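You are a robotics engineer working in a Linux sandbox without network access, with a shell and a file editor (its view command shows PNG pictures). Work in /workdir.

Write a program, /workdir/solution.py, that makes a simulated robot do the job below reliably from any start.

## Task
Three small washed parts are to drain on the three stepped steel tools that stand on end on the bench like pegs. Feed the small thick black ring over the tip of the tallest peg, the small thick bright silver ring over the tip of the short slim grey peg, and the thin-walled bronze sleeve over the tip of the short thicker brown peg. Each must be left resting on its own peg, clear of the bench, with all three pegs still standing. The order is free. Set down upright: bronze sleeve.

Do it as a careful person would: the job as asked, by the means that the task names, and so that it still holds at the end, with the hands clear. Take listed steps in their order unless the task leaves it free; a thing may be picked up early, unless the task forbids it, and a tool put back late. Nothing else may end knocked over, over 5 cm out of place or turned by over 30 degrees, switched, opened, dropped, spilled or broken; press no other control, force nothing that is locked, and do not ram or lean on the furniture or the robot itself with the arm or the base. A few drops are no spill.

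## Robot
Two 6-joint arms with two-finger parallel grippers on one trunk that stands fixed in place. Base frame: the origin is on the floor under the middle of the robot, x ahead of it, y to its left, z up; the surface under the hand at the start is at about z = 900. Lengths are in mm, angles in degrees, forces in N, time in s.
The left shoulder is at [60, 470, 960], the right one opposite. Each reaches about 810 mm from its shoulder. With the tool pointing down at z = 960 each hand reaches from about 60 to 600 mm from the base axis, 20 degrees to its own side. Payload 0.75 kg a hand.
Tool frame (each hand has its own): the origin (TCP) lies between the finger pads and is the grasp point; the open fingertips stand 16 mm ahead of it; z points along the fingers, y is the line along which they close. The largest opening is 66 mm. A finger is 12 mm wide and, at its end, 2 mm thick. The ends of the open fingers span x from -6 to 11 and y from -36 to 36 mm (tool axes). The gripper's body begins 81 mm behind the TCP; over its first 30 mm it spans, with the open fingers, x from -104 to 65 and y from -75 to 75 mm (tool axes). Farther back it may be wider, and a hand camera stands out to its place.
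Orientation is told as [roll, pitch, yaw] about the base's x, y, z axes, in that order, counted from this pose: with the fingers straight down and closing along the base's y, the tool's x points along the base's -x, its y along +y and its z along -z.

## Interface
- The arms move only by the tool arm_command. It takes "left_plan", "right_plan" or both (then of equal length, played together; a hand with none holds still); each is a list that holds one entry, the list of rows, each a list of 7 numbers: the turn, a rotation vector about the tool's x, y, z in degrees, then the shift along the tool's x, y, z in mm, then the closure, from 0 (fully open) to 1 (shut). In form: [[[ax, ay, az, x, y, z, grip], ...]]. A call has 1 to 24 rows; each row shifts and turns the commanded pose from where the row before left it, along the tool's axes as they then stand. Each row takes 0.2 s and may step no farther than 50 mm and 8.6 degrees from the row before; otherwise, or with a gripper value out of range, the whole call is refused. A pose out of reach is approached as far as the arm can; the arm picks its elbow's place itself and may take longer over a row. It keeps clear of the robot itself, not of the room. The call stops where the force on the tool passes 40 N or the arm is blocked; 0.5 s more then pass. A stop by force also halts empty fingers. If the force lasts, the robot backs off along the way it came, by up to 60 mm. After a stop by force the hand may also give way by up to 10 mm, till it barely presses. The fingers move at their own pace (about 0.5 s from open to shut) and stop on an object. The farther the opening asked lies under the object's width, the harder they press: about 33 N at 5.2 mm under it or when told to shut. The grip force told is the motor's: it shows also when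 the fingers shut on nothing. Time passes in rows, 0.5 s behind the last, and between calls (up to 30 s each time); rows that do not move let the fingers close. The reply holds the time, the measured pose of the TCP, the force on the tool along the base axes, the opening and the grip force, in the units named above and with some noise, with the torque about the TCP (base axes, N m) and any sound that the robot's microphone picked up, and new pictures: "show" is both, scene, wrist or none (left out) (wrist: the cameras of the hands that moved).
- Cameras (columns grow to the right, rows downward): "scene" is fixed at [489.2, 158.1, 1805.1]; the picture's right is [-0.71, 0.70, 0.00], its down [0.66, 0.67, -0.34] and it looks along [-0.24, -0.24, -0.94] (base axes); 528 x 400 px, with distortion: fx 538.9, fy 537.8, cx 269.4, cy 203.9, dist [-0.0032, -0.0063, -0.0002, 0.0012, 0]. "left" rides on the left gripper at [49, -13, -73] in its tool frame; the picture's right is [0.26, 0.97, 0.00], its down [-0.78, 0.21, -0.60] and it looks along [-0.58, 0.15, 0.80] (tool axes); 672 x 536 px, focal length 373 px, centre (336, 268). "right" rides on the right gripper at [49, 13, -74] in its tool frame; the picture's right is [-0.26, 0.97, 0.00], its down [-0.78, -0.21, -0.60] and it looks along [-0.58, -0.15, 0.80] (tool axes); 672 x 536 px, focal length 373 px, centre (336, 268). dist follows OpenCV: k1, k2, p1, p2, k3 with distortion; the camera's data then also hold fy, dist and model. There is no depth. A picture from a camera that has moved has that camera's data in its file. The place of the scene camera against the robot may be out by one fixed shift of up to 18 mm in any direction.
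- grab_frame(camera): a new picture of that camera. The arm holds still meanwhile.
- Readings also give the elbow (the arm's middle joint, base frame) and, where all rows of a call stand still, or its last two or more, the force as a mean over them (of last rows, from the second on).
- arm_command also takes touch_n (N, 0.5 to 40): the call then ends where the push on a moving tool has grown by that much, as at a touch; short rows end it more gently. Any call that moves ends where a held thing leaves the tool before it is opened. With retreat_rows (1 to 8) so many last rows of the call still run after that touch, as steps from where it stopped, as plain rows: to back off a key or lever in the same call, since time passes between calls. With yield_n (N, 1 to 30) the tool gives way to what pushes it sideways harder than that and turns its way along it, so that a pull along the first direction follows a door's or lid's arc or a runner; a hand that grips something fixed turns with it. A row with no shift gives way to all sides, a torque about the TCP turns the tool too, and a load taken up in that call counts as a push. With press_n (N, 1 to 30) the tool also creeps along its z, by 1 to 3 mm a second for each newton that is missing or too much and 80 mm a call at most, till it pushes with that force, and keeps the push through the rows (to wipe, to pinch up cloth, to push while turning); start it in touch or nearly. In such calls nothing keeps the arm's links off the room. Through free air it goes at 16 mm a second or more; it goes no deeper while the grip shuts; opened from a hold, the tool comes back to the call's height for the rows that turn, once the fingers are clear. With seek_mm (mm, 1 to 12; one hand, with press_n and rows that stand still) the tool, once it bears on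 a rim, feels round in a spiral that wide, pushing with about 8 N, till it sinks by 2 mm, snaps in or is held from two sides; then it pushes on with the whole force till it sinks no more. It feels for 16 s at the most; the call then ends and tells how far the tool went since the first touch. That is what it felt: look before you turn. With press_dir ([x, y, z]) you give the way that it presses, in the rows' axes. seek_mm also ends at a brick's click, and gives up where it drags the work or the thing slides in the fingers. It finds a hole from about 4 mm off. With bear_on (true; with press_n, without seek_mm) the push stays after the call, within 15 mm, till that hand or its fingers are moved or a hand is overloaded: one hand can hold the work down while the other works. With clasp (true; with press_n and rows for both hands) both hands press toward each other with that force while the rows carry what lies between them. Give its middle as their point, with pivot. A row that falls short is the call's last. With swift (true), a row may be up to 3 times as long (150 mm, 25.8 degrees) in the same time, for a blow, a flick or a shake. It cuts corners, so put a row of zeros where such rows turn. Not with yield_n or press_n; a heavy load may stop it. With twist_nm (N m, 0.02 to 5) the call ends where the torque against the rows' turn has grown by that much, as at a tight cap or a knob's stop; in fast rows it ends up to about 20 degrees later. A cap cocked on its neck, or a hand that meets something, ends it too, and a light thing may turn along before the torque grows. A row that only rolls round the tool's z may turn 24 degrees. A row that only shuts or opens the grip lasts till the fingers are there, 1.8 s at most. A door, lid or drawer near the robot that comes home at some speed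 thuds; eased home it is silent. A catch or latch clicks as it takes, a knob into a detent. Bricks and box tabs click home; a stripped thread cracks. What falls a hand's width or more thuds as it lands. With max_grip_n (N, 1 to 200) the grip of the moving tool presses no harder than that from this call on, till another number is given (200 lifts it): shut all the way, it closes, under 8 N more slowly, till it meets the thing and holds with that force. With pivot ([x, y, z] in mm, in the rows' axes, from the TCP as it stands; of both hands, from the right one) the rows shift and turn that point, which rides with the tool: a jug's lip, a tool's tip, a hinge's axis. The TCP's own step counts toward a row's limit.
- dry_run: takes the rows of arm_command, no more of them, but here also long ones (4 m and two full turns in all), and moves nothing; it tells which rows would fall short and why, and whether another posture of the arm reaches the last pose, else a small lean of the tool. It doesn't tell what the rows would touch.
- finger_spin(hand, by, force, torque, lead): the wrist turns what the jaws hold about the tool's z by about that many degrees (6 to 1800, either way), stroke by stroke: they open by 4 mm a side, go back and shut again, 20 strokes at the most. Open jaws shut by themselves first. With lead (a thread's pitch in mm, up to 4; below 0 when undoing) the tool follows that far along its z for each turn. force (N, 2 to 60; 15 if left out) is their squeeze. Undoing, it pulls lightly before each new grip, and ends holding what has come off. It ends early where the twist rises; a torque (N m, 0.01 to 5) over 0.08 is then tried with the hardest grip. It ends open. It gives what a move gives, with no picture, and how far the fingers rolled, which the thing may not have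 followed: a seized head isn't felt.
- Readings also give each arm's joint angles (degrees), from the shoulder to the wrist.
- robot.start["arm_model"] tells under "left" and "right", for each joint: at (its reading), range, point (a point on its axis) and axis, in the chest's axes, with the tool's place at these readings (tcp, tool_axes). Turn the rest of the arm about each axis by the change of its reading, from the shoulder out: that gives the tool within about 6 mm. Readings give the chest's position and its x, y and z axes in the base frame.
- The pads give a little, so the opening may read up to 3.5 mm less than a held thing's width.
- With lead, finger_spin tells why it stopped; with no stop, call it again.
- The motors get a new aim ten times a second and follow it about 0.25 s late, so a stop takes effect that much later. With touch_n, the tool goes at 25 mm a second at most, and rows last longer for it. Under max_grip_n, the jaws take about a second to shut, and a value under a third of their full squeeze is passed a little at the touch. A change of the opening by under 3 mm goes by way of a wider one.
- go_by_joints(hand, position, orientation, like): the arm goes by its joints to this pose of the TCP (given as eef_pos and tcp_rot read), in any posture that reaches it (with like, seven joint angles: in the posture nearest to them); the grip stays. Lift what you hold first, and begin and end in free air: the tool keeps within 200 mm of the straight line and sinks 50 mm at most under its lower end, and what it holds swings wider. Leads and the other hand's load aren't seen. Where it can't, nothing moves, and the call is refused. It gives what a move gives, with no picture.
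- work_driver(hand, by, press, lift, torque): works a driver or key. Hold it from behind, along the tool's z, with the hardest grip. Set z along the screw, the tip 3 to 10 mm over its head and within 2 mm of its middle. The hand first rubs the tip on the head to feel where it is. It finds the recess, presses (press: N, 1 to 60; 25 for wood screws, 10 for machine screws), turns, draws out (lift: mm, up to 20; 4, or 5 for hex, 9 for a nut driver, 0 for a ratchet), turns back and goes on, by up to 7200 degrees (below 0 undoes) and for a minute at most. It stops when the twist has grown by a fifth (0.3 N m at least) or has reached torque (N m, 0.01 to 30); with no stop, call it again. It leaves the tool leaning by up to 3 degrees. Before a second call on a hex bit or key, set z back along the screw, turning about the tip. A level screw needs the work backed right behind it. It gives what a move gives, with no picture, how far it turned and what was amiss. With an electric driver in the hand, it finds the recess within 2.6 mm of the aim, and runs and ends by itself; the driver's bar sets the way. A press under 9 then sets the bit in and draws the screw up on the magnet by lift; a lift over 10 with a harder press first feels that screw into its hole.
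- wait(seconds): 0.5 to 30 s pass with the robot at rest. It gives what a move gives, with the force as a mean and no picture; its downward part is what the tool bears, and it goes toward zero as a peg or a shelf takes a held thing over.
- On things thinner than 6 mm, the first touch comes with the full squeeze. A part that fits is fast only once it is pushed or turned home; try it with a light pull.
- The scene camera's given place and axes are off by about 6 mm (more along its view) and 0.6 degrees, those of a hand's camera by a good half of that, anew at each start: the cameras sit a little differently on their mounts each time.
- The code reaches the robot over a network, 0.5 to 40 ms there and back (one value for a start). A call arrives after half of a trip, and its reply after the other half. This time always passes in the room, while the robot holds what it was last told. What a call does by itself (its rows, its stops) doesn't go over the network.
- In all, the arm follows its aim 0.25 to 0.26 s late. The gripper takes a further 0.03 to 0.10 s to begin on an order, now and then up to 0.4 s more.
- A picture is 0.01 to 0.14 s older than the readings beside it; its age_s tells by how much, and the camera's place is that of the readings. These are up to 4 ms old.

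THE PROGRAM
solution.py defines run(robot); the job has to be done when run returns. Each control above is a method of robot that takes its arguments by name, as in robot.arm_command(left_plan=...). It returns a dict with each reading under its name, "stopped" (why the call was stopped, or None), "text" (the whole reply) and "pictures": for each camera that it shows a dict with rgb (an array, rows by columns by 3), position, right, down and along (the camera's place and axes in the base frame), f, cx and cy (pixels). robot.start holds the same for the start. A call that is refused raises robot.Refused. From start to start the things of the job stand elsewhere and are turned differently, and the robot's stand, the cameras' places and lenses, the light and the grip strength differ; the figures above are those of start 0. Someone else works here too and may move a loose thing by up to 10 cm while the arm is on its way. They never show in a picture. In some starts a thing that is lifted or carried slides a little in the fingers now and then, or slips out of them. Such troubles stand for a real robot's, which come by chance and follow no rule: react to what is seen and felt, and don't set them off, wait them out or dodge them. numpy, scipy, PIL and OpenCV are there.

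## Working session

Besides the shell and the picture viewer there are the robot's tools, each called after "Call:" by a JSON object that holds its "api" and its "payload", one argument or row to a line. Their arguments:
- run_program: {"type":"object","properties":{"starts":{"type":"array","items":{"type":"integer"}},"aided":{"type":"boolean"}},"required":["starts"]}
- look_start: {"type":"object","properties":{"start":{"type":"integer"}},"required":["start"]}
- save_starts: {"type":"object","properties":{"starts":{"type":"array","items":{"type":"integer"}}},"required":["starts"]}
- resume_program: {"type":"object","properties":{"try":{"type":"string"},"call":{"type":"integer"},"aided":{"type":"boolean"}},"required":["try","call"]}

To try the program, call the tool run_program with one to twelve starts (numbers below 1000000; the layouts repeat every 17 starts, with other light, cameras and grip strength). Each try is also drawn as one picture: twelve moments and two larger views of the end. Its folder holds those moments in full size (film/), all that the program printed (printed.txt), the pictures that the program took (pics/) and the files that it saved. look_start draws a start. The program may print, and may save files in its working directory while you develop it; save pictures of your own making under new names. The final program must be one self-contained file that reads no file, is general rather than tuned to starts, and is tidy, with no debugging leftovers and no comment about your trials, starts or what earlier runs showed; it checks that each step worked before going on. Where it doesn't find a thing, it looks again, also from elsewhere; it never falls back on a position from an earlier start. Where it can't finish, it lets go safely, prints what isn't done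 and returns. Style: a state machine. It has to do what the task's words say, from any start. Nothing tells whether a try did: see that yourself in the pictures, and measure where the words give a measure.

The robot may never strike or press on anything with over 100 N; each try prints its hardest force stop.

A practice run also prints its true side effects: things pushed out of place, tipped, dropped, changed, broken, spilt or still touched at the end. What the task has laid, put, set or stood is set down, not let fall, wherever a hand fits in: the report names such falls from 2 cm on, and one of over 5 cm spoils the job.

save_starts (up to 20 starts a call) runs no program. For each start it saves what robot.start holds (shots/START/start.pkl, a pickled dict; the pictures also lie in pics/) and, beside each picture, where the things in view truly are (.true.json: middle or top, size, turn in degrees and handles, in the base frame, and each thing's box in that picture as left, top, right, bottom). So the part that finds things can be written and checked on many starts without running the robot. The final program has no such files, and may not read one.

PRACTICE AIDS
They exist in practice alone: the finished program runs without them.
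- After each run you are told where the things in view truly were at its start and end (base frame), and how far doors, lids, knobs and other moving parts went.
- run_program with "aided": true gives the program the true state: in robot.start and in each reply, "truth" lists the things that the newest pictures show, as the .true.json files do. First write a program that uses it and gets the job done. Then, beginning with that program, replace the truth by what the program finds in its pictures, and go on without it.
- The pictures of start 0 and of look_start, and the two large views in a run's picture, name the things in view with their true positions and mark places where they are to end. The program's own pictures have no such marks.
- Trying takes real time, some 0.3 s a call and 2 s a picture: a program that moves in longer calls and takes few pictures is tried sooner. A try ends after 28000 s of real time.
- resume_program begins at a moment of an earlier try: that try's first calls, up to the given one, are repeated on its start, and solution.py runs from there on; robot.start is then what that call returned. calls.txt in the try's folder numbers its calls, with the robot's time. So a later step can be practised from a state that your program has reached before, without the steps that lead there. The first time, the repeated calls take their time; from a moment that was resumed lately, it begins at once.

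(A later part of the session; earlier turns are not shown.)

```bash
cd /workdir/dev; ls; wc -l p*.py dbg.py; cat build.sh; cat p0_head.py p4_atlas.py
```

```text
base.py
build.sh
dbg.py
e1.py
e2.py
e3.py
e4.py
ed.py
fits.pkl
held.pkl
kin.py
leads.pkl
meas.py
mont.py
old_p6_v1.py.txt
p0_head.py
p1_shape.py
p2_vision.py
p3_arm.py
p4_atlas.py
p5_plan.py
p6_job.py
poses.pkl
rep.sh
scen_lay.py
scen_moved.py
scen_sync.py
sight.pkl
slim.py
sw.pkl
t1.py
t10.py
t11.py
t12.py
t13.py
t14.py
t15.py
t16.py
t17.py
t18.py
t19.py
t2.py
t20.py
t21.py
t22.py
t23.py
t24.py
t25.py
t26.py
t27.py
t28.py
t3.py
t4.py
t5.py
t6.py
t7.py
t8.py
t9.py
t_mask.py
util.py
   56 p0_head.py
  136 p1_shape.py
  271 p2_vision.py
  211 p3_arm.py
  102 p4_atlas.py
  177 p5_plan.py
  554 p6_job.py
   28 dbg.py
 1535 total
#!/bin/bash
# build.sh dev [scenario] | final
cd /workdir/dev
if [ "$1" = final ]; then cat p[0-9]_*.py | grep -v '^ *DBG(' > ../solution.py; else cat p[0-9]_*.py dbg.py ${2:+scen_$2.py} > ../solution.py; fi
python3 -m py_compile ../solution.py && wc -l ../solution.py
"""Feed two rings and a sleeve over three pegs that stand on a bench."""
import contextlib
import itertools
from dataclasses import dataclass, field

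import cv2
import numpy as np
from scipy.spatial.transform import Rotation

BENCH = 900.0
UP = np.array([0.0, 0.0, 1.0])


def unit(v):
    return v / np.linalg.norm(v, axis=-1, keepdims=True)


def across(direction):
    """Two unit vectors square to a direction, as rows."""
    return np.linalg.svd(direction[None])[2][1:]


def turn(rotvec):
    """Rotation matrix of a rotation vector in radians."""
    return cv2.Rodrigues(np.asarray(rotvec, float))[0]


def rot_y(degrees):
    return turn([0, np.radians(degrees), 0])


def rot_z(degrees):
    return turn([0, 0, np.radians(degrees)])


def heading(azimuth):
    return rot_z(azimuth)[:, 0]


def level_distance(a, b):
    return float(np.hypot(*(a - b)[:2]))


def angle_between(a, b):
    return float(np.degrees(np.arccos(np.clip(a @ b, -1, 1))))


def swing(a, b):
    """The smallest rotation that takes direction a to direction b."""
    axis = np.cross(a, b)
    return turn(axis / (np.linalg.norm(axis) + 1e-12) * np.radians(angle_between(a, b)))



def by_cost(option):
    return option[0]

# ------------------------------------------------------------------ map

class Atlas:
    """One Kalman filter for where the things stand and for how each arm's readings err.

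    An arm's error is a fixed turn in its tool's axes, a fixed turn in its own plane and a
    fixed shift, and a further turn and shift that change as the posture does.
    """
    ERROR = np.repeat([np.radians(3.0), np.radians(1.5), 5.0, np.radians(0.8), 3.0], 3)

    def __init__(self):
        self.slots = {"left": np.arange(15), "right": np.arange(15, 30)}
        self.slots.update({name: np.arange(2) + 30 + 2 * i for i, name in enumerate(SHAPES)})
        self.cov = np.diag(np.r_[self.ERROR, self.ERROR, np.ones(2 * len(SHAPES))] ** 2)
        self.mean = np.zeros(len(self.cov))
        self.posture = {}   # how each thing rested when it was last seen
        self.known = set()  # the things that are still taken to be there
        self.left_at = {}   # where on the bench a thing came down when it left the hand
        self.last_view = {}

    def body(self, name):
        body = self.posture[name]
        return body.shifted(np.r_[self.mean[self.slots[name]] - body.top[:2], 0])

    def note(self, name, body):
        """Note where a thing left the hand, as the first place to look for it."""
        slots = self.slots[name]
        self.posture[name] = settled(body)
        self.left_at[name] = np.r_[body.foot[:2], BENCH]
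        self.mean[slots] = body.top[:2]
        self.cov[slots] = self.cov[:, slots] = 0
        self.cov[slots, slots] = 5.0 ** 2

    def loosen(self, name):
        """Trust a thing's place less, so that the next sighting decides."""
        self.cov[self.slots[name], self.slots[name]] += 9.0 ** 2

    def _turn_axes(self, arm, pose):
        return np.hstack([pose.axes, rot_z(arm.azimuth(pose.place)), np.eye(3, 9, 3)])

    def true_pose(self, arm, pose, sign=1):
        """Where the tool is when it reads so; with sign -1, what it reads when it is there."""
        error = sign * self.mean[self.slots[arm.name]]
        return Pose(pose.place + error[6:9] + error[12:],
                    turn(self._turn_axes(arm, pose) @ error) @ pose.axes)

    def turn_to(self, view):
        """Make this the current view: let the changing errors fade and place its camera."""
        last = self.last_view.get(view.arm.name, view)
        if last is not view:
            moved = (5 + np.linalg.norm(view.read.place - last.read.place)
                     + 150 * np.linalg.norm(view.read.axes - last.read.axes))
            kept = np.exp(-(moved / 300) ** 1.5)
            slots = self.slots[view.arm.name][9:]
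            self.mean[slots] *= kept
            self.cov[slots] *= kept
            self.cov[:, slots] *= kept
            self.cov[slots, slots] += (1 - kept ** 2) * self.ERROR[9:] ** 2
        self.last_view[view.arm.name] = view
        view.stand_at(self.true_pose(view.arm, view.read))

    def _jacobian(self, view, name, top):
        jacobian = np.zeros((5, len(self.mean)))
        by_turn = np.vstack([np.cross(top - view.pose.place, np.eye(3)).T, np.cross(UP, np.eye(3)).T[:2]])
        jacobian[:, self.slots[view.arm.name]] = by_turn @ self._turn_axes(view.arm, view.read)
        jacobian[:3, self.slots[view.arm.name]] -= np.eye(3, 15, 6) + np.eye(3, 15, 12)
        jacobian[:2, self.slots[name]] = np.eye(2)
        return jacobian

    def doubt(self, view, name):
        """Standard error (mm) of where the current view expects a thing."""
        jacobian = self._jacobian(view, name, self.body(name).top)[:3]
        return float(np.sqrt(np.linalg.eigvalsh(jacobian @ self.cov @ jacobian.T)[-1]))

    def absorb(self, view, name, fit, anew=False):
        """Take in a sighting unless it is implausible; anew: the thing may stand anywhere."""
        mean, cov, slots, top = self.mean.copy(), self.cov.copy(), self.slots[name], fit.body.top
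        if anew:
            mean[slots] = top[:2]
            cov[slots] = cov[:, slots] = 0
            cov[slots, slots] = 300.0 ** 2
        sight = top - view.eye
        noise = fit.spread[:5, :5] + np.diag([0.1, 0.1, 0.1, np.radians(0.3), np.radians(0.3)]) ** 2
        noise[:3, :3] += 0.004 ** 2 * np.outer(sight, sight) + 0.0015 ** 2 * (sight @ sight) * np.eye(3)
        jacobian = self._jacobian(view, name, top)
        posture = settled(fit.body)
        if not posture.upright:
            noise[3:, 3:] += np.eye(2)
        surprise = np.r_[top - np.r_[mean[slots], posture.top[2]], (fit.body.axis - posture.axis)[:2]]
        weight = np.linalg.inv(jacobian @ cov @ jacobian.T + noise)
        DBG('absorb', name, anew, round(fit.score, 2), round(fit.shown, 2), surprise * [1, 1, 1, 57, 57], round(surprise @ weight @ surprise, 1))
        if surprise @ weight @ surprise > 25:
            return False
        gain = cov @ jacobian.T @ weight
        self.mean, cov = mean + gain @ surprise, cov - gain @ jacobian @ cov
        self.cov = (cov + cov.T) / 2
        self.posture[name] = posture
        self.known.add(name)
        self.turn_to(view)
        return True
```

```bash
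cd /workdir/dev; cat p6_job.py
```

```text
# ------------------------------------------------------------------ the job

SAG = 5.0 * UP
# Azimuth, reach, height and lean of an arm's resting place and of its lookouts.
PARK = (-5, 200, 1230, 15)
LOOKOUTS = [[(30, 210, 1230, 10), (58, 270, 1230, 14), (50, 410, 1200, 20)],
            [(5, 190, 1230, 5), (60, 170, 1230, 5), (68, 400, 1200, 18), (25, 390, 1200, 18)],
            [(0, 330, 1200, 14), (42, 320, 1180, 8), (58, 500, 1160, 28), (38, 520, 1160, 32)]]
WORK_MARGIN = (110, 250)  # beyond this much around where the things first stood, the bench is cluttered
FEED_CHECKS = (17, 6, -1, -6, -16, -27, -38)  # heights of the rim over the tip at which to look
DEPTH_BIAS = 0.5  # against the held part, a peg looks this much nearer than it is
MOST_PICKS, MOST_FEEDS, MOST_SEARCHES, MOST_STOPS = 10, 6, 5, 15


@dataclass
class Plan:
    arm: Arm
    name: str
    body: Body        # the thing as it rests, its top at the end that is to be up
    axes: np.ndarray  # of the tool at the grip
    to_peg: bool      # otherwise the thing is to be stood on the bench


class Job:
    """The state machine: each state is a method that returns the next one."""

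    def __init__(self, robot):
        self.arms = [Arm(robot, "right"), Arm(robot, "left")]
        self.atlas = Atlas()
        self.plan = None
        self.held = None     # the thing in the fingers, in the tool frame
        self.on_peg = set()
        self.homes = {}      # where each thing first stood
        self.refuted = {name: [] for name in SHAPES}  # where a closer look did not find it
        self.surveyed = False
        self.caution = 0.0   # extra height for travel after a stopped move
        self.trim = 0.0      # how far to aim beyond where the peg's tip is seen
        self.picks = dict.fromkeys(SHAPES, 0)
        self.searches = dict.fromkeys(SHAPES, 0)
        self.feeds = self.stops = 0

    # ---- what is known

    @property
    def tool(self):
        return self.atlas.true_pose(self.arm, self.arm.pose)

    @property
    def peg(self):
        return self.atlas.body(PEG_OF[self.plan.name])

    @property
    def slid(self):
        """How far the held thing has moved from its place in the fingers."""
        return np.linalg.norm((grip_point(self.held) - CLOSING_IN[-1])[[0, 2]])

    @property
    def missing(self):
        in_hand = {self.plan.name} if self.held else set()
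        return [name for name in SHAPES if name not in self.atlas.known | self.on_peg | in_hand]

    @property
    def sought(self):
        return [name for name in self.missing if self.searches[name] < MOST_SEARCHES]

    def seated(self, part):
        peg = self.atlas.body(PEG_OF[part])
        return Body(SHAPES[part], peg.at(seat_height(peg)))

    def body(self, name):
        return self.seated(name) if name in self.on_peg else self.atlas.body(name)

    def stands(self, name):
        return name in self.atlas.known and self.atlas.body(name).upright

    def bodies(self, *without):
        return [self.body(name) for name in sorted(self.atlas.known | self.on_peg) if name not in without]

    def obstacles(self, *without):
        """The things, and the pegs that are lost from sight but may still be there."""
        lost = [name for name in self.missing if name in self.atlas.posture and name not in PEG_OF]
        return self.bodies(*without) + [self.atlas.body(name) for name in lost]

    def in_work_area(self, place):
        if len(self.homes) < 4:
            return True
        homes = np.array(list(self.homes.values()))
        return all(np.abs(place - np.clip(place, homes.min(0), homes.max(0)))[:2] < WORK_MARGIN)

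    def blockers(self, view, name):
        held = [(view.pose.carry(self.held), 1.5)] if self.held and name != self.plan.name else []
        return [(body, 2.5) for body in self.bodies(name)] + held

    # ---- seeing

    def look(self, *names):
        """Take a picture; return it and which of the named things, or of all, it confirms."""
        self.arm.rest(show="wrist")
        view = View(self.arm)
        self.atlas.turn_to(view)
        seen = {self.plan.name} if self.held and self.track_held(view) else set()
        for part, peg in PEG_OF.items():
            if not names and self.track_seated(view, part):
                seen |= {part, peg}
        nearest = sorted(self.atlas.known & set(names or SHAPES),
                         key=lambda name: np.linalg.norm(self.atlas.body(name).middle - view.eye))
        return view, seen | {name for name in nearest if self.track(view, name, name in names)}

    def track(self, view, name, wanted):
        """Confirm a thing where it is expected; forget it if it should show there and doesn't."""
        body, blockers = self.atlas.body(name), self.blockers(view, name)
        shown, distance = view.share_shown(body, blockers), np.linalg.norm(body.middle - view.eye)
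        if shown < (0.05 if wanted else 0.5) or distance > SIGHT:
            return False
        tilt = 1.5 if body.upright else 5.0
        fit = fit_body(view, body, blockers, 5.0, tilt)
        if fit.score > 0.6 and self.atlas.absorb(view, name, fit):
            return True
        doubt = self.atlas.doubt(view, name)
        fit = locate(view, body, min(8 + 3 * doubt, 35), blockers, 2 * tilt)
        least = np.interp(doubt, [1.5, 3], [0.4, 0.5 if body.upright else 0.45])
        if fit.score > least and self.atlas.absorb(view, name, fit):
            return True
        if fit.score > 0.62 and fit.shown > 0.5 and self.atlas.absorb(view, name, fit, anew=True):
            return True
        DBG('MISS', name, round(shown, 2), round(distance), round(fit.score, 2))
        if shown > 0.7 and distance < 450 and name not in map(PEG_OF.get, self.on_peg):
            self.atlas.known.discard(name)
        return False

    def track_seated(self, view, part):
        """Tell whether a part that is neither in the hand nor on the bench sits on its peg."""
        if not self.stands(PEG_OF[part]):
            self.on_peg.discard(part)
            return False
        if part not in self.on_peg and part not in self.missing:
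            return False
        body, blockers = self.seated(part), self.blockers(view, part)
        shown, distance = view.share_shown(body, blockers), np.linalg.norm(body.middle - view.eye)
        if shown < 0.4 or distance > 400:
            return False
        doubt = self.atlas.doubt(view, PEG_OF[part])
        fit = locate(view, body, min(6 + 3 * doubt, 25), blockers)
        DBG('seated', part, round(shown, 2), round(distance), round(fit.score, 2), fit.body.middle - body.middle, round(doubt, 1))
        misplaced = np.linalg.norm(fit.body.middle - body.middle) / (6 + 3 * doubt)
        if fit.score - 0.35 * misplaced ** 2 > (0.46 if part in self.on_peg else 0.54):
            self.on_peg.add(part)
            return True
        if shown > 0.55 and distance < 330:
            self.on_peg.discard(part)
        return False

    def track_held(self, view):
        fit = locate_held(view, self.held)
        DBG('held', round(fit.score, 2), round(fit.shown, 2), view.pose.take(fit.body).foot, view.pose.take(fit.body).axis * 57.3)
        if fit.score > 0.48:
            self.held = view.pose.take(fit.body)
        return fit.score > 0.48

    def merit(self, view, name, fit):
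        """How far a fit can be trusted to be this thing."""
        merit = fit.score - 0.15 * (1 - fit.shown) - (0.06 if name in SHADE else 0)
        merit -= 0.1 * sum(level_distance(fit.body.middle, place) < 25 for place in self.refuted[name])
        if name in SHADE and set(SHADE) <= set(self.missing):
            merit -= 0.3 * (SHADE[name] * view.brightness(fit.body) < 0.08)
        if name == "bronze sleeve":
            merit -= 0.15 * (view.warmth(fit.body) < 0.14)
        return merit

    def sightings(self, view, fallen=False):
        """What in this view may be a missing thing: merit, name, view, and body in the tool frame."""
        found = []
        for name in self.sought:
            last = self.atlas.left_at.get(name, self.homes.get(name))
            models = postures(SHAPES[name], fallen or name in self.atlas.posture)
            for fit in sweep(view, models, self.blockers(view, name), last):
                if fit.shown > 0.6 and self.in_work_area(fit.body.middle):
                    merit = self.merit(view, name, fit) + 0.15 * nearness(fit.body.middle, last)
                    found.append((merit, name, view, view.pose.take(fit.body)))
        return found

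    def adopt(self, sightings, least):
        """Enter the best of the sightings into the map."""
        for merit, name, view, local in sorted(sightings, key=by_cost, reverse=True):
            if merit > least and name in self.missing:
                self.atlas.turn_to(view)
                fit = fit_body(view, view.pose.carry(local), self.blockers(view, name))
                alone = all(level_distance(fit.body.middle, b.middle) > 26 for b in self.bodies())
                DBG('adopt', name, round(merit, 2), fit.body.middle, fit.body.axis, alone)
                if alone and fit.score > least - 0.12:
                    self.atlas.absorb(view, name, fit, anew=True)

    # ---- moving

    def travel(self, goal):
        command = self.atlas.true_pose(self.arm, goal, -1).shifted(SAG)
        self.go(command if self.arm.strain(command) < np.inf else goal)

    def go(self, command):
        """Go round or over the known things, and well over any peg whose place is not known."""
        if self.arm.adrift:
            self.arm.reset(self.arm.pose.shifted(12 * UP))
        unknown = [SHAPES[peg].height + 60 for peg in PEG_OF.values() if peg in self.missing]
        lowest = max(70, np.linalg.norm(self.held.foot) + 35) if self.held else 100
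        floor = BENCH + max(unknown + [lowest + self.caution])
        self.arm.follow(route(self.arm, self.arm.aim, command, self.obstacles(), self.held, floor))

    def park(self):
        goal = self.arm.station(*PARK)
        if np.linalg.norm(self.arm.aim.place - goal.place) > 20:
            self.go(goal)

    def use(self, arm):
        """Work with this arm, the other one resting out of its way."""
        if arm is not self.arm:
            self.park()
            self.arm = arm

    def overlook(self, place):
        """Bring a hand camera to where it looks down on a place."""
        if level_distance(place, self.arm.shoulder) > 640:
            self.use(min(self.arms, key=lambda arm: level_distance(place, arm.shoulder)))
        distance = level_distance(place, self.arm.shoulder)
        reach = np.clip(distance - 120, 170, 480)
        lean = np.clip((distance - 400) / 12, 0, 24)
        self.go(self.arm.station(self.arm.azimuth(place) * self.arm.inward, reach, 1150, lean))

    def steer(self, goal):
        """Move the command by as much as the tool now lacks of the goal."""
        tool, aim = self.tool, self.arm.aim
        self.arm.move(Pose(aim.place + goal.place - tool.place, goal.axes @ tool.axes.T @ aim.axes))

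    def sink(self, down, aside):
        """Lower the held thing by a step; the wrist, which has the least play, shifts it aside."""
        aim, height = self.arm.aim, self.arm.pose.place[2]
        body = self.tool.carry(self.held)
        tilt = np.cross(body.axis, settled(body).axis)
        righting = unit(tilt + 1e-9) * np.clip(0.3 * np.linalg.norm(tilt) - 0.008, 0, 0.008)
        swinging = np.cross(UP, aside) / (HAND * aim.axes[2, 2])
        self.arm.move(Pose(aim.place + aside - down * UP, turn(swinging + righting) @ aim.axes))
        return down, height - self.arm.pose.place[2]

    def offset(self):
        """Height of the held part's rim over the peg's tip, and the level shift that centres it."""
        part, peg = self.tool.carry(self.held), self.peg
        gap = part.foot[2] - peg.top[2] - part.shape.bore * np.hypot(*part.axis[:2])
        aside = (peg.top - part.at(np.clip(-gap, 0, part.shape.height) / 2)) * [1, 1, 0]
        aside += self.trim * self.tool.ahead
        DBG('offset', round(gap, 1), aside[:2], part.axis[:2] * 57.3)
        return gap, aside

    def feeds_well(self):
        """Look whether the part is centred over the tip, or is passing it without catching."""
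        held, seen = self.held, self.look(PEG_OF[self.plan.name])[1]
        gap, aside = self.offset()
        axis = self.tool.carry(self.held).axis
        if angle_between(axis, UP) > 5.5:
            if gap < 2:  # the side of the rim that caught has risen
                self.trim -= 0.7 * np.sign(axis @ self.tool.ahead)
            return False
        if -6 < gap < 2 and (self.held.foot - held.foot) @ held.axis > 2:
            return False
        play = held.shape.bore - self.peg.shape.steps[-1][0]
        limit = 0.6 * play + 0.2 * self.feeds + np.clip(abs(gap - 4.5) / 2 - 1, 0, 3.5)
        return np.linalg.norm(aside) < limit and (len(seen) == 2 or gap < 0)

    def threaded(self):
        if not self.plan.to_peg:
            return False
        gap, aside = self.offset()
        return gap < -5 and np.linalg.norm(aside) < 6

    # ---- choosing

    def best_feeding(self, arm, part, held):
        """Cost and tool axes for putting a part, held so, on its peg."""
        if not self.stands(PEG_OF.get(part)):
            return np.inf, None
        peg = self.atlas.body(PEG_OF[part])
        return best_putting(arm, held, peg.at(seat_height(peg)), peg.shape.height - seat_height(peg),
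                            cloud(self.obstacles(part, PEG_OF[part])))

    def best_standing(self, arm, name, held, origin):
        """Cost, tool axes, spot and tilt for standing a held thing where the bench is bare."""
        others, best = self.obstacles(name), (np.inf, None, None, None)
        points, home = cloud(others), self.homes.get(name, origin.middle)
        spots = [np.r_[origin.middle[:2], BENCH], *self.homes.values()]
        for tilt, spot in itertools.product(safe_tilts(held.shape), spots):
            room = min([level_distance(spot, other.middle) for other in others] + [90])
            cost = (tilt / 5 + ((90 - room) / 15) ** 2
                    + level_distance(spot, home) / (100 if name in PEG_OF else 10))
            if cost < best[0] and (room > 50 or spot is spots[0]):
                awkward, axes = best_putting(arm, tipped(held, tilt), spot, 0, points)
                best = min(best, (cost + awkward, axes, spot, tilt), key=by_cost)
        return best

    def upside_down(self, name, body):
        """The sleeve's ends look alike, but its top topples away from where it came down."""
        toppled = body.middle - self.atlas.left_at.get(name, body.foot)
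        return name == "bronze sleeve" and body.axis @ toppled < 0

    def plans(self, name):
        """Costs and plans for bringing a thing a step nearer to where it is to end."""
        body, points = self.atlas.body(name), cloud(self.obstacles(name))
        for arm in self.arms:
            for cost, axes, gripped in grips(arm, body, points):
                if cost == np.inf:
                    continue
                cost += self.picks[name] + 12 * self.upside_down(name, gripped)
                held = closing_in(gripped, axes)[-1].take(gripped)
                feeding = self.best_feeding(arm, name, held)[0] if body.upright else np.inf
                if feeding < np.inf:
                    yield cost + feeding, Plan(arm, name, gripped, axes, True)
                    continue
                standing, _, spot, _ = self.best_standing(arm, name, held, body)
                if standing < np.inf and not (body.upright and level_distance(spot, body.foot) < 30):
                    yield cost + standing + (20 if body.upright else -5), Plan(arm, name, gripped, axes, False)

    # ---- states

    def begin(self):
        for self.arm in self.arms:
            self.arm.reset(self.arm.station(*PARK))
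            self.park()
        return self.search

    def survey(self):
        """Look at every thing where it was last."""
        unseen, found = set(self.atlas.posture), []
        while unseen:
            name = min(sorted(unseen), key=lambda n: level_distance(self.body(n).middle, self.tool.place))
            self.overlook(self.body(name).middle)
            view, seen = self.look()
            missing = set(self.missing)
            found += self.sightings(view)
            self.adopt(found, 0.6)
            unseen -= seen | {name} | (missing - set(self.missing))
        return self.search

    def search(self):
        """Look over the bench from more and more places until nothing is missing."""
        self.surveyed, found = True, []
        for lookouts, least in zip(LOOKOUTS, (0.6, 0.56, 0.52)):
            arms = sorted(self.arms, key=lambda arm: arm is not self.arm)
            for arm, lookout in itertools.product(arms, lookouts):
                if self.sought:
                    self.use(arm)
                    self.go(arm.station(*lookout))
                    found += self.sightings(self.look()[0], fallen=lookouts is LOOKOUTS[-1])
                    self.adopt(found, 0.66)
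            self.adopt(found, least)
            for name in self.missing:
                self.searches[name] += 1
        return self.choose

    def choose(self):
        """Choose the thing, the arm and the grip that leave the most room."""
        if self.stops > MOST_STOPS:
            return self.withdraw
        options = []
        for name in sorted(self.atlas.known):
            if self.stands(name):
                self.homes.setdefault(name, self.atlas.body(name).foot)
            if self.picks[name] < MOST_PICKS and (self.stands(PEG_OF.get(name)) or not self.stands(name)):
                options += self.plans(name)
        if not options:
            return self.withdraw if self.surveyed else self.survey
        self.plan = min(options, key=by_cost)[1]
        DBG('PLAN', self.plan.name, self.plan.arm.name, round(min(options, key=by_cost)[0], 1), round(angle_between(self.plan.axes[:, 2], -UP)), self.plan.to_peg)
        self.picks[self.plan.name] += 1
        self.use(self.plan.arm)
        return self.approach

    def approach(self):
        """Close in on the thing by stages, looking at each whether all is still in place."""
        name = self.plan.name
        before = {other: self.atlas.body(other) for other in self.atlas.known}
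        for stage, move in enumerate([self.travel, self.steer, self.steer]):
            move(closing_in(self.plan.body, self.plan.axes)[stage])
            if name not in self.look()[1]:
                self.atlas.known.discard(name)
                self.refuted[name].append(self.plan.body.middle)
            if set(before) - self.atlas.known:
                return self.survey
            body = self.atlas.body(name)
            body = body if body.axis @ self.plan.body.axis > 0 else body.flipped()
            if (angle_between(body.axis, self.plan.body.axis) > 12
                    or any(level_distance(self.atlas.body(n).middle, b.middle) > 15 for n, b in before.items())):
                return self.choose
            self.plan.axes = swing(self.plan.body.axis, body.axis) @ self.plan.axes
            self.plan.body = body
        return self.grasp

    def grasp(self):
        goal = closing_in(self.plan.body, self.plan.axes)[-1]
        self.surveyed, self.feeds, self.caution, self.trim = False, 0, 0.0, DEPTH_BIAS
        self.steer(goal.shifted(12 * UP))
        for _ in range(8):
            lack = goal.place - self.tool.place
            DBG('lack', lack)
            if np.abs(lack).max() < 1.6:
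                break
            self.arm.move(self.arm.aim.shifted(np.clip(0.7 * lack, -5, 5)))
        self.atlas.known.discard(self.plan.name)
        if np.linalg.norm(goal.place - self.tool.place) > 6 or not self.arm.grip(2 * self.plan.body.shape.radius):
            return self.recover
        DBG('grip', self.arm.opening, self.arm.reading[self.arm.name + '_grip_force'], goal.place - self.tool.place)
        self.held = self.tool.take(self.plan.body)
        self.held.foot[1] -= grip_point(self.held)[1]
        return self.lift

    def lift(self):
        """Lift the thing off the bench, away from its neighbours, and see how it sits in the fingers."""
        points = cloud(self.obstacles())
        shifts = [45 * UP] + [45 * UP + 25 * heading(azimuth) for azimuth in range(0, 360, 45)]
        shift = max(shifts, key=lambda s: min(clearance(self.tool.shifted(s), points, self.held), 30)
                    - 50 * (self.arm.strain(self.arm.aim.shifted(s)) == np.inf))
        self.arm.move(self.arm.aim.shifted(shift))
        seen = self.look(self.plan.name)[1]
        return self.carry if self.plan.name in seen and self.slid < 8 else self.lower

    def carry(self):
        """Bring the part over its peg, or give that up and stand the thing on the bench."""
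        self.feeds += 1
        axes = self.best_feeding(self.arm, self.plan.name, self.held)[1]
        if not self.plan.to_peg or axes is None or self.feeds > MOST_FEEDS:
            return self.set_down
        self.travel(holding_upright(self.held, axes, self.peg.top + HOVER * UP))
        return self.align

    def align(self):
        """Hold the part upright and centred, well over the peg's tip."""
        peg, seen = PEG_OF[self.plan.name], set()
        for attempt in range(4):
            if peg not in seen:
                self.atlas.loosen(peg)
            seen = self.look(peg)[1]
            if attempt and peg not in seen:
                self.atlas.known.discard(peg)
            if self.plan.name not in seen or self.slid > 14 or not self.stands(peg):
                return self.set_down
            gap, aside = self.offset()
            tilt = angle_between(self.tool.carry(self.held).axis, UP)
            if tilt > 15:
                return self.carry
            if peg in seen and gap > 15 and np.linalg.norm(aside) < 4 and tilt < 1.5:
                break
            self.steer(holding_upright(self.held, self.tool.axes, self.peg.top + HOVER * UP))
        return self.feed

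    def feed(self):
        """Sink steadily, so that no joint reverses: over the tip, and on to the seat."""
        depth = self.peg.shape.height - seat_height(self.peg)
        checks, steps = [level for level in FEED_CHECKS if level + depth > 8], []
        while not stalled(steps):
            gap, aside = self.offset()
            if checks and gap < checks[0]:
                checks = [level for level in checks if level < gap]
                if not self.feeds_well():
                    return self.back_off
                gap, aside = self.offset()
            if gap + depth < 2:
                break
            down = np.clip(gap - 4 if gap > 6 else gap + depth - 1, 2, 3 if abs(gap) < 6 else 4)
            steps.append(self.sink(down, np.clip(0.5 * aside, -1.5, 1.5)))
        return self.release if self.threaded() else self.back_off

    def back_off(self):
        self.feeds += 1
        self.arm.move(self.arm.aim.shifted((HOVER + 8 - self.offset()[0]) * UP))
        return self.align if self.feeds <= MOST_FEEDS else self.set_down

    def set_down(self):
        """Hold the thing upright over a bare spot of the bench, or else as and where it was picked up."""
        self.plan.to_peg = False
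        _, axes, spot, tilt = self.best_standing(self.arm, self.plan.name, self.held, self.plan.body)
        if axes is None:
            self.travel(closing_in(self.plan.body, self.plan.axes)[-1].shifted(40 * UP))
            return self.lower
        planned = self.held
        self.travel(holding_upright(tipped(planned, tilt), axes, spot + 45 * UP))
        for _ in range(2):
            self.look()
            if angle_between(self.held.axis, planned.axis) > 15:
                raise Blocked("the thing has turned in the fingers")
            self.steer(holding_upright(tipped(self.held, tilt), axes, spot + HOVER * UP))
        return self.lower

    def lower(self):
        """Sink until the bench takes the held thing over."""
        self.plan.to_peg, steps = False, []
        while len(steps) < 60:
            body = self.tool.carry(self.held)
            height = body.middle[2] - settled(body).middle[2]
            DBG('down', round(height, 1), body.axis[:2] * 57.3)
            if stalled(steps, expected=height < 5) or height < -8:
                break
            steps.append(self.sink(np.clip(height / 3, 2, 4), np.zeros(3)))
        return self.release

    def release(self):
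        """Let go, draw back, and see that the thing has stayed."""
        name, body = self.plan.name, self.tool.carry(self.held)
        self.atlas.note(name, body)
        (self.on_peg if self.plan.to_peg else self.atlas.known).add(name)
        self.held = None
        self.arm.let_go()
        self.arm.move(self.arm.aim.shifted(12 * UP))
        self.steer(closing_in(body, self.tool.axes)[1])
        return self.choose if name in self.look()[1] and not self.sought else self.survey

    def recover(self):
        """Carry on after a stopped move, a missed grip or a slip."""
        self.stops += 1
        if self.stops > MOST_STOPS + 5:
            return self.report
        if self.held and not self.arm.holding:
            tool = self.atlas.true_pose(self.arm, self.arm.pose_before_stop())
            self.atlas.note(self.plan.name, tool.carry(self.held))
            self.held = None
        else:
            self.caution = min(self.caution + 40, 120)
        if not self.held:
            self.arm.let_go()
            return self.survey if self.stops <= MOST_STOPS else self.withdraw
        if self.threaded():
            return self.release
        return self.carry if self.stops <= MOST_STOPS else self.lower

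    def withdraw(self):
        self.park()
        return self.report

    def report(self):
        for part, peg in PEG_OF.items():
            if part not in self.on_peg:
                print(f"Not done: the {part} is not on the {peg}.")
            if not self.stands(peg):
                print(f"Not done: the {peg} is not seen standing.")


def run(robot):
    job = Job(robot)
    state = job.begin
    while state:
        DBG('STATE', state.__name__)
        try:
            state = state()
        except (Blocked, robot.Refused) as trouble:
            print(f"Interrupted in '{state.__name__}': {trouble}")
            state = job.recover
```

```bash
cd /workdir/dev; cat p3_arm.py; cat t27.py
```

```text
# ------------------------------------------------------------------ arms

UPPER_ARM, FOREARM, HAND, ELBOW_SET = 305.94, 300.0, 199.74, 11.31
SPAN = 66.0
JOINT_RANGE = np.array([[-120, -80, 26, -150, 10, -168], [120, 66, 160, 150, 122, 168]])
JOINT_EASE = np.array([10, 10, 45, 20, 15, 10])
JOINT_WEIGHT = np.array([1, 1, 3, 1, 1, 1])  # a stretched elbow lets friction read as a great force


@dataclass
class Pose:
    place: np.ndarray
    axes: np.ndarray  # the tool's x, y, z as columns

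    @property
    def ahead(self):
        """The level direction in which the camera faces."""
        return np.cross(self.axes[:, 1], UP)

    def shifted(self, shift):
        return Pose(self.place + shift, self.axes)

    def at_height(self, z):
        return self.shifted((z - self.place[2]) * UP)

    def to_base(self, points):
        return points @ self.axes.T + self.place

    def carry(self, body):
        """A body given in the tool frame, in the base frame."""
        return body.moved(self.axes, self.place)

    def take(self, body):
        """A body given in the base frame, in the tool frame."""
        return body.moved(self.axes.T, -self.place @ self.axes)

    def way_to(self, goal, step, degrees=7.0):
        """Evenly spaced poses along the straight way to the goal."""
        rotvec = Rotation.from_matrix(goal.axes @ self.axes.T).as_rotvec()
        shift = goal.place - self.place
        count = 1 + int(max(np.linalg.norm(shift) / step, np.degrees(np.linalg.norm(rotvec)) / degrees))
        return [Pose(self.place + s * shift, turn(s * rotvec) @ self.axes)
                for s in np.arange(1, count + 1) / count]


def leaning(azimuth, lean):
    """Tool axes with the fingers leaning toward the azimuth and the camera below them."""
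    return rot_z(azimuth) @ rot_y(180 - lean)


class Blocked(Exception):
    """A move was stopped before its end."""


class Arm:
    def __init__(self, robot, name):
        self.robot, self.name, self.reading = robot, name, robot.start
        self.shoulder = np.add(robot.start["arm_model"][name]["point"][1], robot.start["chest position"])
        self.inward = -np.sign(self.shoulder[1])
        self.told = self.pose   # the commanded pose
        self.adrift = True      # at the start and after a stop, that pose is known only roughly
        self.way = [self.told]  # the poses of the last command
        self.closure = 0.0
        self.load = 0.0         # width of what the fingers hold

    @property
    def pose(self):
        tilt = Rotation.from_euler("xyz", self.reading[f"{self.name}_tcp_rot"], degrees=True)
        return Pose(np.array(self.reading[f"{self.name}_eef_pos"]), tilt.as_matrix() @ rot_y(180))

    @property
    def lead(self):
        """The angle by which the shoulder's command lies below its reading."""
        return self.joints(self.told)[1] - self.joints(self.pose)[1]

    @property
    def aim(self):
        """The commanded pose without that lead; every move starts from it."""
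        return self.pitched(self.told, -self.lead)

    @property
    def opening(self):
        return self.reading[f"{self.name}_width"]

    @property
    def holding(self):
        return self.load > 0 and abs(self.opening + 1 - self.load) < 5

    def azimuth(self, point):
        x, y = (point - self.shoulder)[:2]
        return np.degrees(np.arctan2(y, x))

    def station(self, azimuth, reach, z, lean):
        """A pose in the arm's own plane; the azimuth counts toward the robot's middle."""
        azimuth *= self.inward
        return Pose(self.shoulder + reach * heading(azimuth), leaning(azimuth, lean)).at_height(z)

    def joints(self, pose):
        """Joint angles for a pose, elbow up; a pose too far off gives a straight elbow."""
        wrist = pose.place - HAND * pose.axes[:, 2]
        x, y, z = wrist - self.shoulder
        cosine = (x * x + y * y + z * z - UPPER_ARM ** 2 - FOREARM ** 2) / (2 * UPPER_ARM * FOREARM)
        bend = np.arccos(np.clip(cosine, -1, 1))
        lift = np.arctan2(np.hypot(x, y), z) - np.arctan2(np.sin(bend), UPPER_ARM / FOREARM + np.cos(bend))
        waist = self.azimuth(wrist)
        m = (rot_z(waist) @ rot_y(np.degrees(lift + bend))).T @ pose.axes
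        rest = [np.arctan2(m[1, 2], m[0, 2]), np.arccos(min(m[2, 2], 1)), np.arctan2(m[2, 1], -m[2, 0])]
        return np.r_[waist, np.degrees([lift, bend]) + [-ELBOW_SET, ELBOW_SET], np.degrees(rest)]

    def pose_of(self, q):
        upper, fore = rot_z(q[0]) @ rot_y(q[1] + ELBOW_SET), rot_z(q[0]) @ rot_y(q[1] + q[2])
        axes = fore @ rot_z(q[3]) @ rot_y(q[4]) @ rot_z(q[5])
        return Pose(self.shoulder + (UPPER_ARM * upper + FOREARM * fore + HAND * axes)[:, 2], axes)

    def strain(self, pose):
        """How near the pose comes to the arm's limits: 0 at ease, infinite beyond them."""
        q = self.joints(pose)
        room = np.minimum(q - JOINT_RANGE[0], JOINT_RANGE[1] - q)
        return np.inf if room.min() < 0 else JOINT_WEIGHT @ np.maximum(1 - room / JOINT_EASE, 0) ** 2

    def leg(self, start, goal):
        """Poses a row's step apart: straight if the arm is at ease so, else by even joint turns."""
        straight = start.way_to(goal, 28.0)
        if max(map(self.strain, straight)) < 0.2 + max(self.strain(start), self.strain(goal)):
            return straight
        a, b = self.joints(start), self.joints(goal)
        for count in itertools.count(1 + int(np.abs(b - a).max() / 7)):
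            poses = [self.pose_of(q) for q in np.linspace(a, b, count + 1)]
            if all(len(p.way_to(q, 30.0)) == 1 for p, q in zip(poses, poses[1:])):
                return poses[1:]

    def pitched(self, pose, degrees):
        """The pose with the shoulder alone turned farther down."""
        rotation = turn(np.radians(degrees) * heading(self.joints(pose)[0] + 90))
        return Pose(self.shoulder + rotation @ (pose.place - self.shoulder), rotation @ pose.axes)

    def command(self, poses, **options):
        """Command the poses, one to a row."""
        self.way = [self.told] + poses
        for first in range(0, len(poses), 24):
            part, rows = self.way[first:first + 25], []
            for last, pose in zip(part, part[1:]):
                rotvec = Rotation.from_matrix(last.axes.T @ pose.axes).as_rotvec(degrees=True)
                shift = (pose.place - last.place) @ last.axes
                rows.append([*rotvec.tolist(), *shift.tolist(), self.closure])
            self.reading = self.robot.arm_command(**{f"{self.name}_plan": [rows]}, **options)
            self.told = part[-1]
            if self.reading["stopped"] or "out of reach" in self.reading["text"]:
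                self.told, self.adrift = self.pose, True
                raise Blocked(self.reading["stopped"] or "out of reach")
            if self.load and not self.holding:
                raise Blocked("the fingers have lost their load")

    def reset(self, goal):
        """Set the command to a known pose, if the arm finds a way there by its joints."""
        tilt = Rotation.from_matrix(goal.axes @ rot_y(180)).as_euler("xyz", degrees=True)
        with contextlib.suppress(self.robot.Refused):
            self.reading = self.robot.go_by_joints(
                hand=self.name, position=goal.place.tolist(), orientation=tilt.tolist(),
                like=self.reading[f"{self.name}_joint angles"])
            self.told, self.adrift = goal, False

    def follow(self, poses):
        """Go along the poses, taking up the shoulder's play wherever that joint reverses.

        The shoulder rises only once its command leads by an angle that grows with the reach.
        """
        lead, last, commands = self.lead, self.aim, []
        anchor = self.joints(last)[1]
        for pose in poses:
            angle, before = self.joints(pose)[1], lead
            if abs(angle - anchor) > 0.1:
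                reach = level_distance(pose.place - HAND * pose.axes[:, 2], self.shoulder)
                lead = max(lead, -0.1) if angle > anchor else np.clip(lead, -reach / 140, (30 - reach) / 210)
                anchor = angle
            if abs(lead - before) > 0.4:
                commands += self.pitched(last, before).way_to(self.pitched(last, lead), 45.0)
            commands.append(self.pitched(pose, lead))
            last = pose
        self.command(commands)

    def move(self, goal):
        self.follow(self.aim.way_to(goal, 12.0))

    def rest(self, rows=1, **options):
        self.command([self.told] * rows, **options)

    def pose_before_stop(self):
        """Where the tool was when the cause of a stop arose; it runs on for about four rows."""
        nearest = np.argmin([np.linalg.norm(pose.place - self.pose.place) for pose in self.way])
        return self.way[max(nearest - 4, 0)]

    def grip(self, width):
        """Squeeze a thing of this width with full force; tell whether it is held."""
        self.closure = 1 - (width - 15) / SPAN
        self.rest(4)
        self.load = width
        return self.holding

    def let_go(self):
        self.closure = self.load = 0.0
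        self.rest(4)


def stalled(steps, expected=False):
    """Whether a descent has met something; its steps are pairs of the depth told and gone."""
    if len(steps) < 3:
        return False
    (told, sunk), (told_lately, sunk_lately) = np.sum(steps, 0), np.sum(steps[-3:], 0)
    return told - sunk > 28 or ((expected or sunk > 5) and sunk_lately < 0.2 * told_lately)
# marginal likelihood of arm error models
from util import *
from scipy.optimize import minimize
import scipy.linalg as sl
R=pickle.load(open('sight.pkl','rb'));G={}
for r in R: G.setdefault((r[0],r[2]),[]).append(r)
def cols(r):
    _,i,h,sh,q,p,A,n,top,ftop,fax,sp,eye,sc=r
    def tw(ax,c): return np.r_[np.cross(ax,top-c),np.cross(ax,UP)[:2]]
    def sf(d): return np.r_[d,0,0]
    Z=rot_z(q[0]);up=Z@rot_y(q[1]+ELBOW_SET);fo=Z@rot_y(q[1]+q[2]);el=sh+UPPER_ARM*up[:,2];wr=el+FOREARM*fo[:,2];w=fo@rot_z(q[3])
    J=[(UP,sh),(Z[:,1],sh),(Z[:,1],el),(fo[:,2],wr),(w[:,1],wr),(A[:,2],wr)]
    D=np.radians(1)
    c={'tool':[tw(a,p)*D for a in A.T],'plane':[tw(a,p)*D for a in Z.T],'shift':[sf(e) for e in np.eye(3)],'tshift':[sf(a) for a in A.T],'pshift':[sf(a) for a in Z.T],
       'vturn':[tw(e,p)*D for e in np.eye(3)],'vshift':[sf(e) for e in np.eye(3)]}
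    com=wr+100*A[:,2]-10*A[:,0]
    for k,(a,o) in enumerate(J):
        g=np.cross(com-o,-UP)@a/100
        c[f'j{k}']=c[f'vj{k}']=[tw(a,o)*D];c[f'g{k}']=[tw(a,o)*D*g];c[f's{k}']=[tw(a,o)*D*np.tanh(g/.05)];c[f'q{k}']=[tw(a,o)*D*(q[k]-[0,0,80,0,70,0][k])/60];c[f'wj{k}']=c[f'j{k}']
    c['cam']=[tw(a,eye)*D for a in A.T];c['xy']=c['shift'][:2];c['z']=c['shift'][2:];c['base']=[tw(e,np.array([0,0,960]))*D for e in np.eye(3)]
    s=ftop-eye;N=sp[:5,:5]+np.diag([.35,.35,.1,.3*D,.3*D])**2;N[:3,:3]+=.004**2*np.outer(s,s)+.0015**2*(s@s)*np.eye(3)
    return {k:np.array(v).T for k,v in c.items()},np.r_[ftop-top,fax[:2]],N
S=[]
for key,g in G.items():
    g=g[::max(1,len(g)//22)]
    if len(g)<6 or key==('017_start39','right'): continue
    C=[cols(r) for r in g];y=np.concatenate([c[1] for c in C]);N=sl.block_diag(*[c[2] for c in C])
    d=np.array([[1.25*np.hypot(np.linalg.norm(a[5]-b[5]),150*np.linalg.norm(a[6]-b[6])) for a in g] for b in g]);K=np.kron(np.exp(-(d/300)**1.5),np.ones((5,5)))
    B={}
    for k in C[0][0]:
        X=np.vstack([c[0][k] for c in C]);B[k]=X@X.T*(K if k[0]=='v' else (K==1) if k[0]=='w' else 1)
    B['noise']=N;S.append((key,y,B))
def nll(sig,each=False):
    t=0;g=dict.fromkeys(sig,0.);E=[]
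    for key,y,B in S:
        K=sum(B[k]*s*s for k,s in sig.items());c=sl.cho_factor(K);Ki=sl.cho_solve(c,np.eye(len(y)));a=Ki@y
        t+=.5*y@a+np.log(np.diag(c[0])).sum();W=Ki-np.outer(a,a);E.append((round(y@a/len(y),1),*key))
        for k in sig: g[k]+=(W*B[k]).sum()*sig[k]**2
    return sorted(E)[-3:] if each else (t,np.array(list(g.values())))
def fit(sig):
    ks=list(sig);r=minimize(lambda x:nll(dict(zip(ks,np.exp(x)))),np.log(list(sig.values())),jac=True,method='L-BFGS-B',bounds=[(-4,3)]*len(ks),options={'maxiter':30})
    s=dict(zip(ks,np.exp(r.x)));print(round(r.fun),{k:round(float(v),2) for k,v in s.items()},nll(s,True))
cur=dict(tool=3,plane=1.5,shift=5,vturn=.8,vshift=3,noise=1)

B0=dict(cam=.4,xy=3,z=3,tshift=2,base=.2,vturn=.1,vshift=.5,noise=.6,**{f'j{k}':.7 for k in range(6)})
fit(B0)
fit({**B0,**{f'{p}{k}':.2 for k in range(6) for p in('vj','wj')}})
fit({**B0,**{f'{p}{k}':.2 for k in range(1,6) for p in('g','s')},**{f'q{k}':.2 for k in range(6)}})
```

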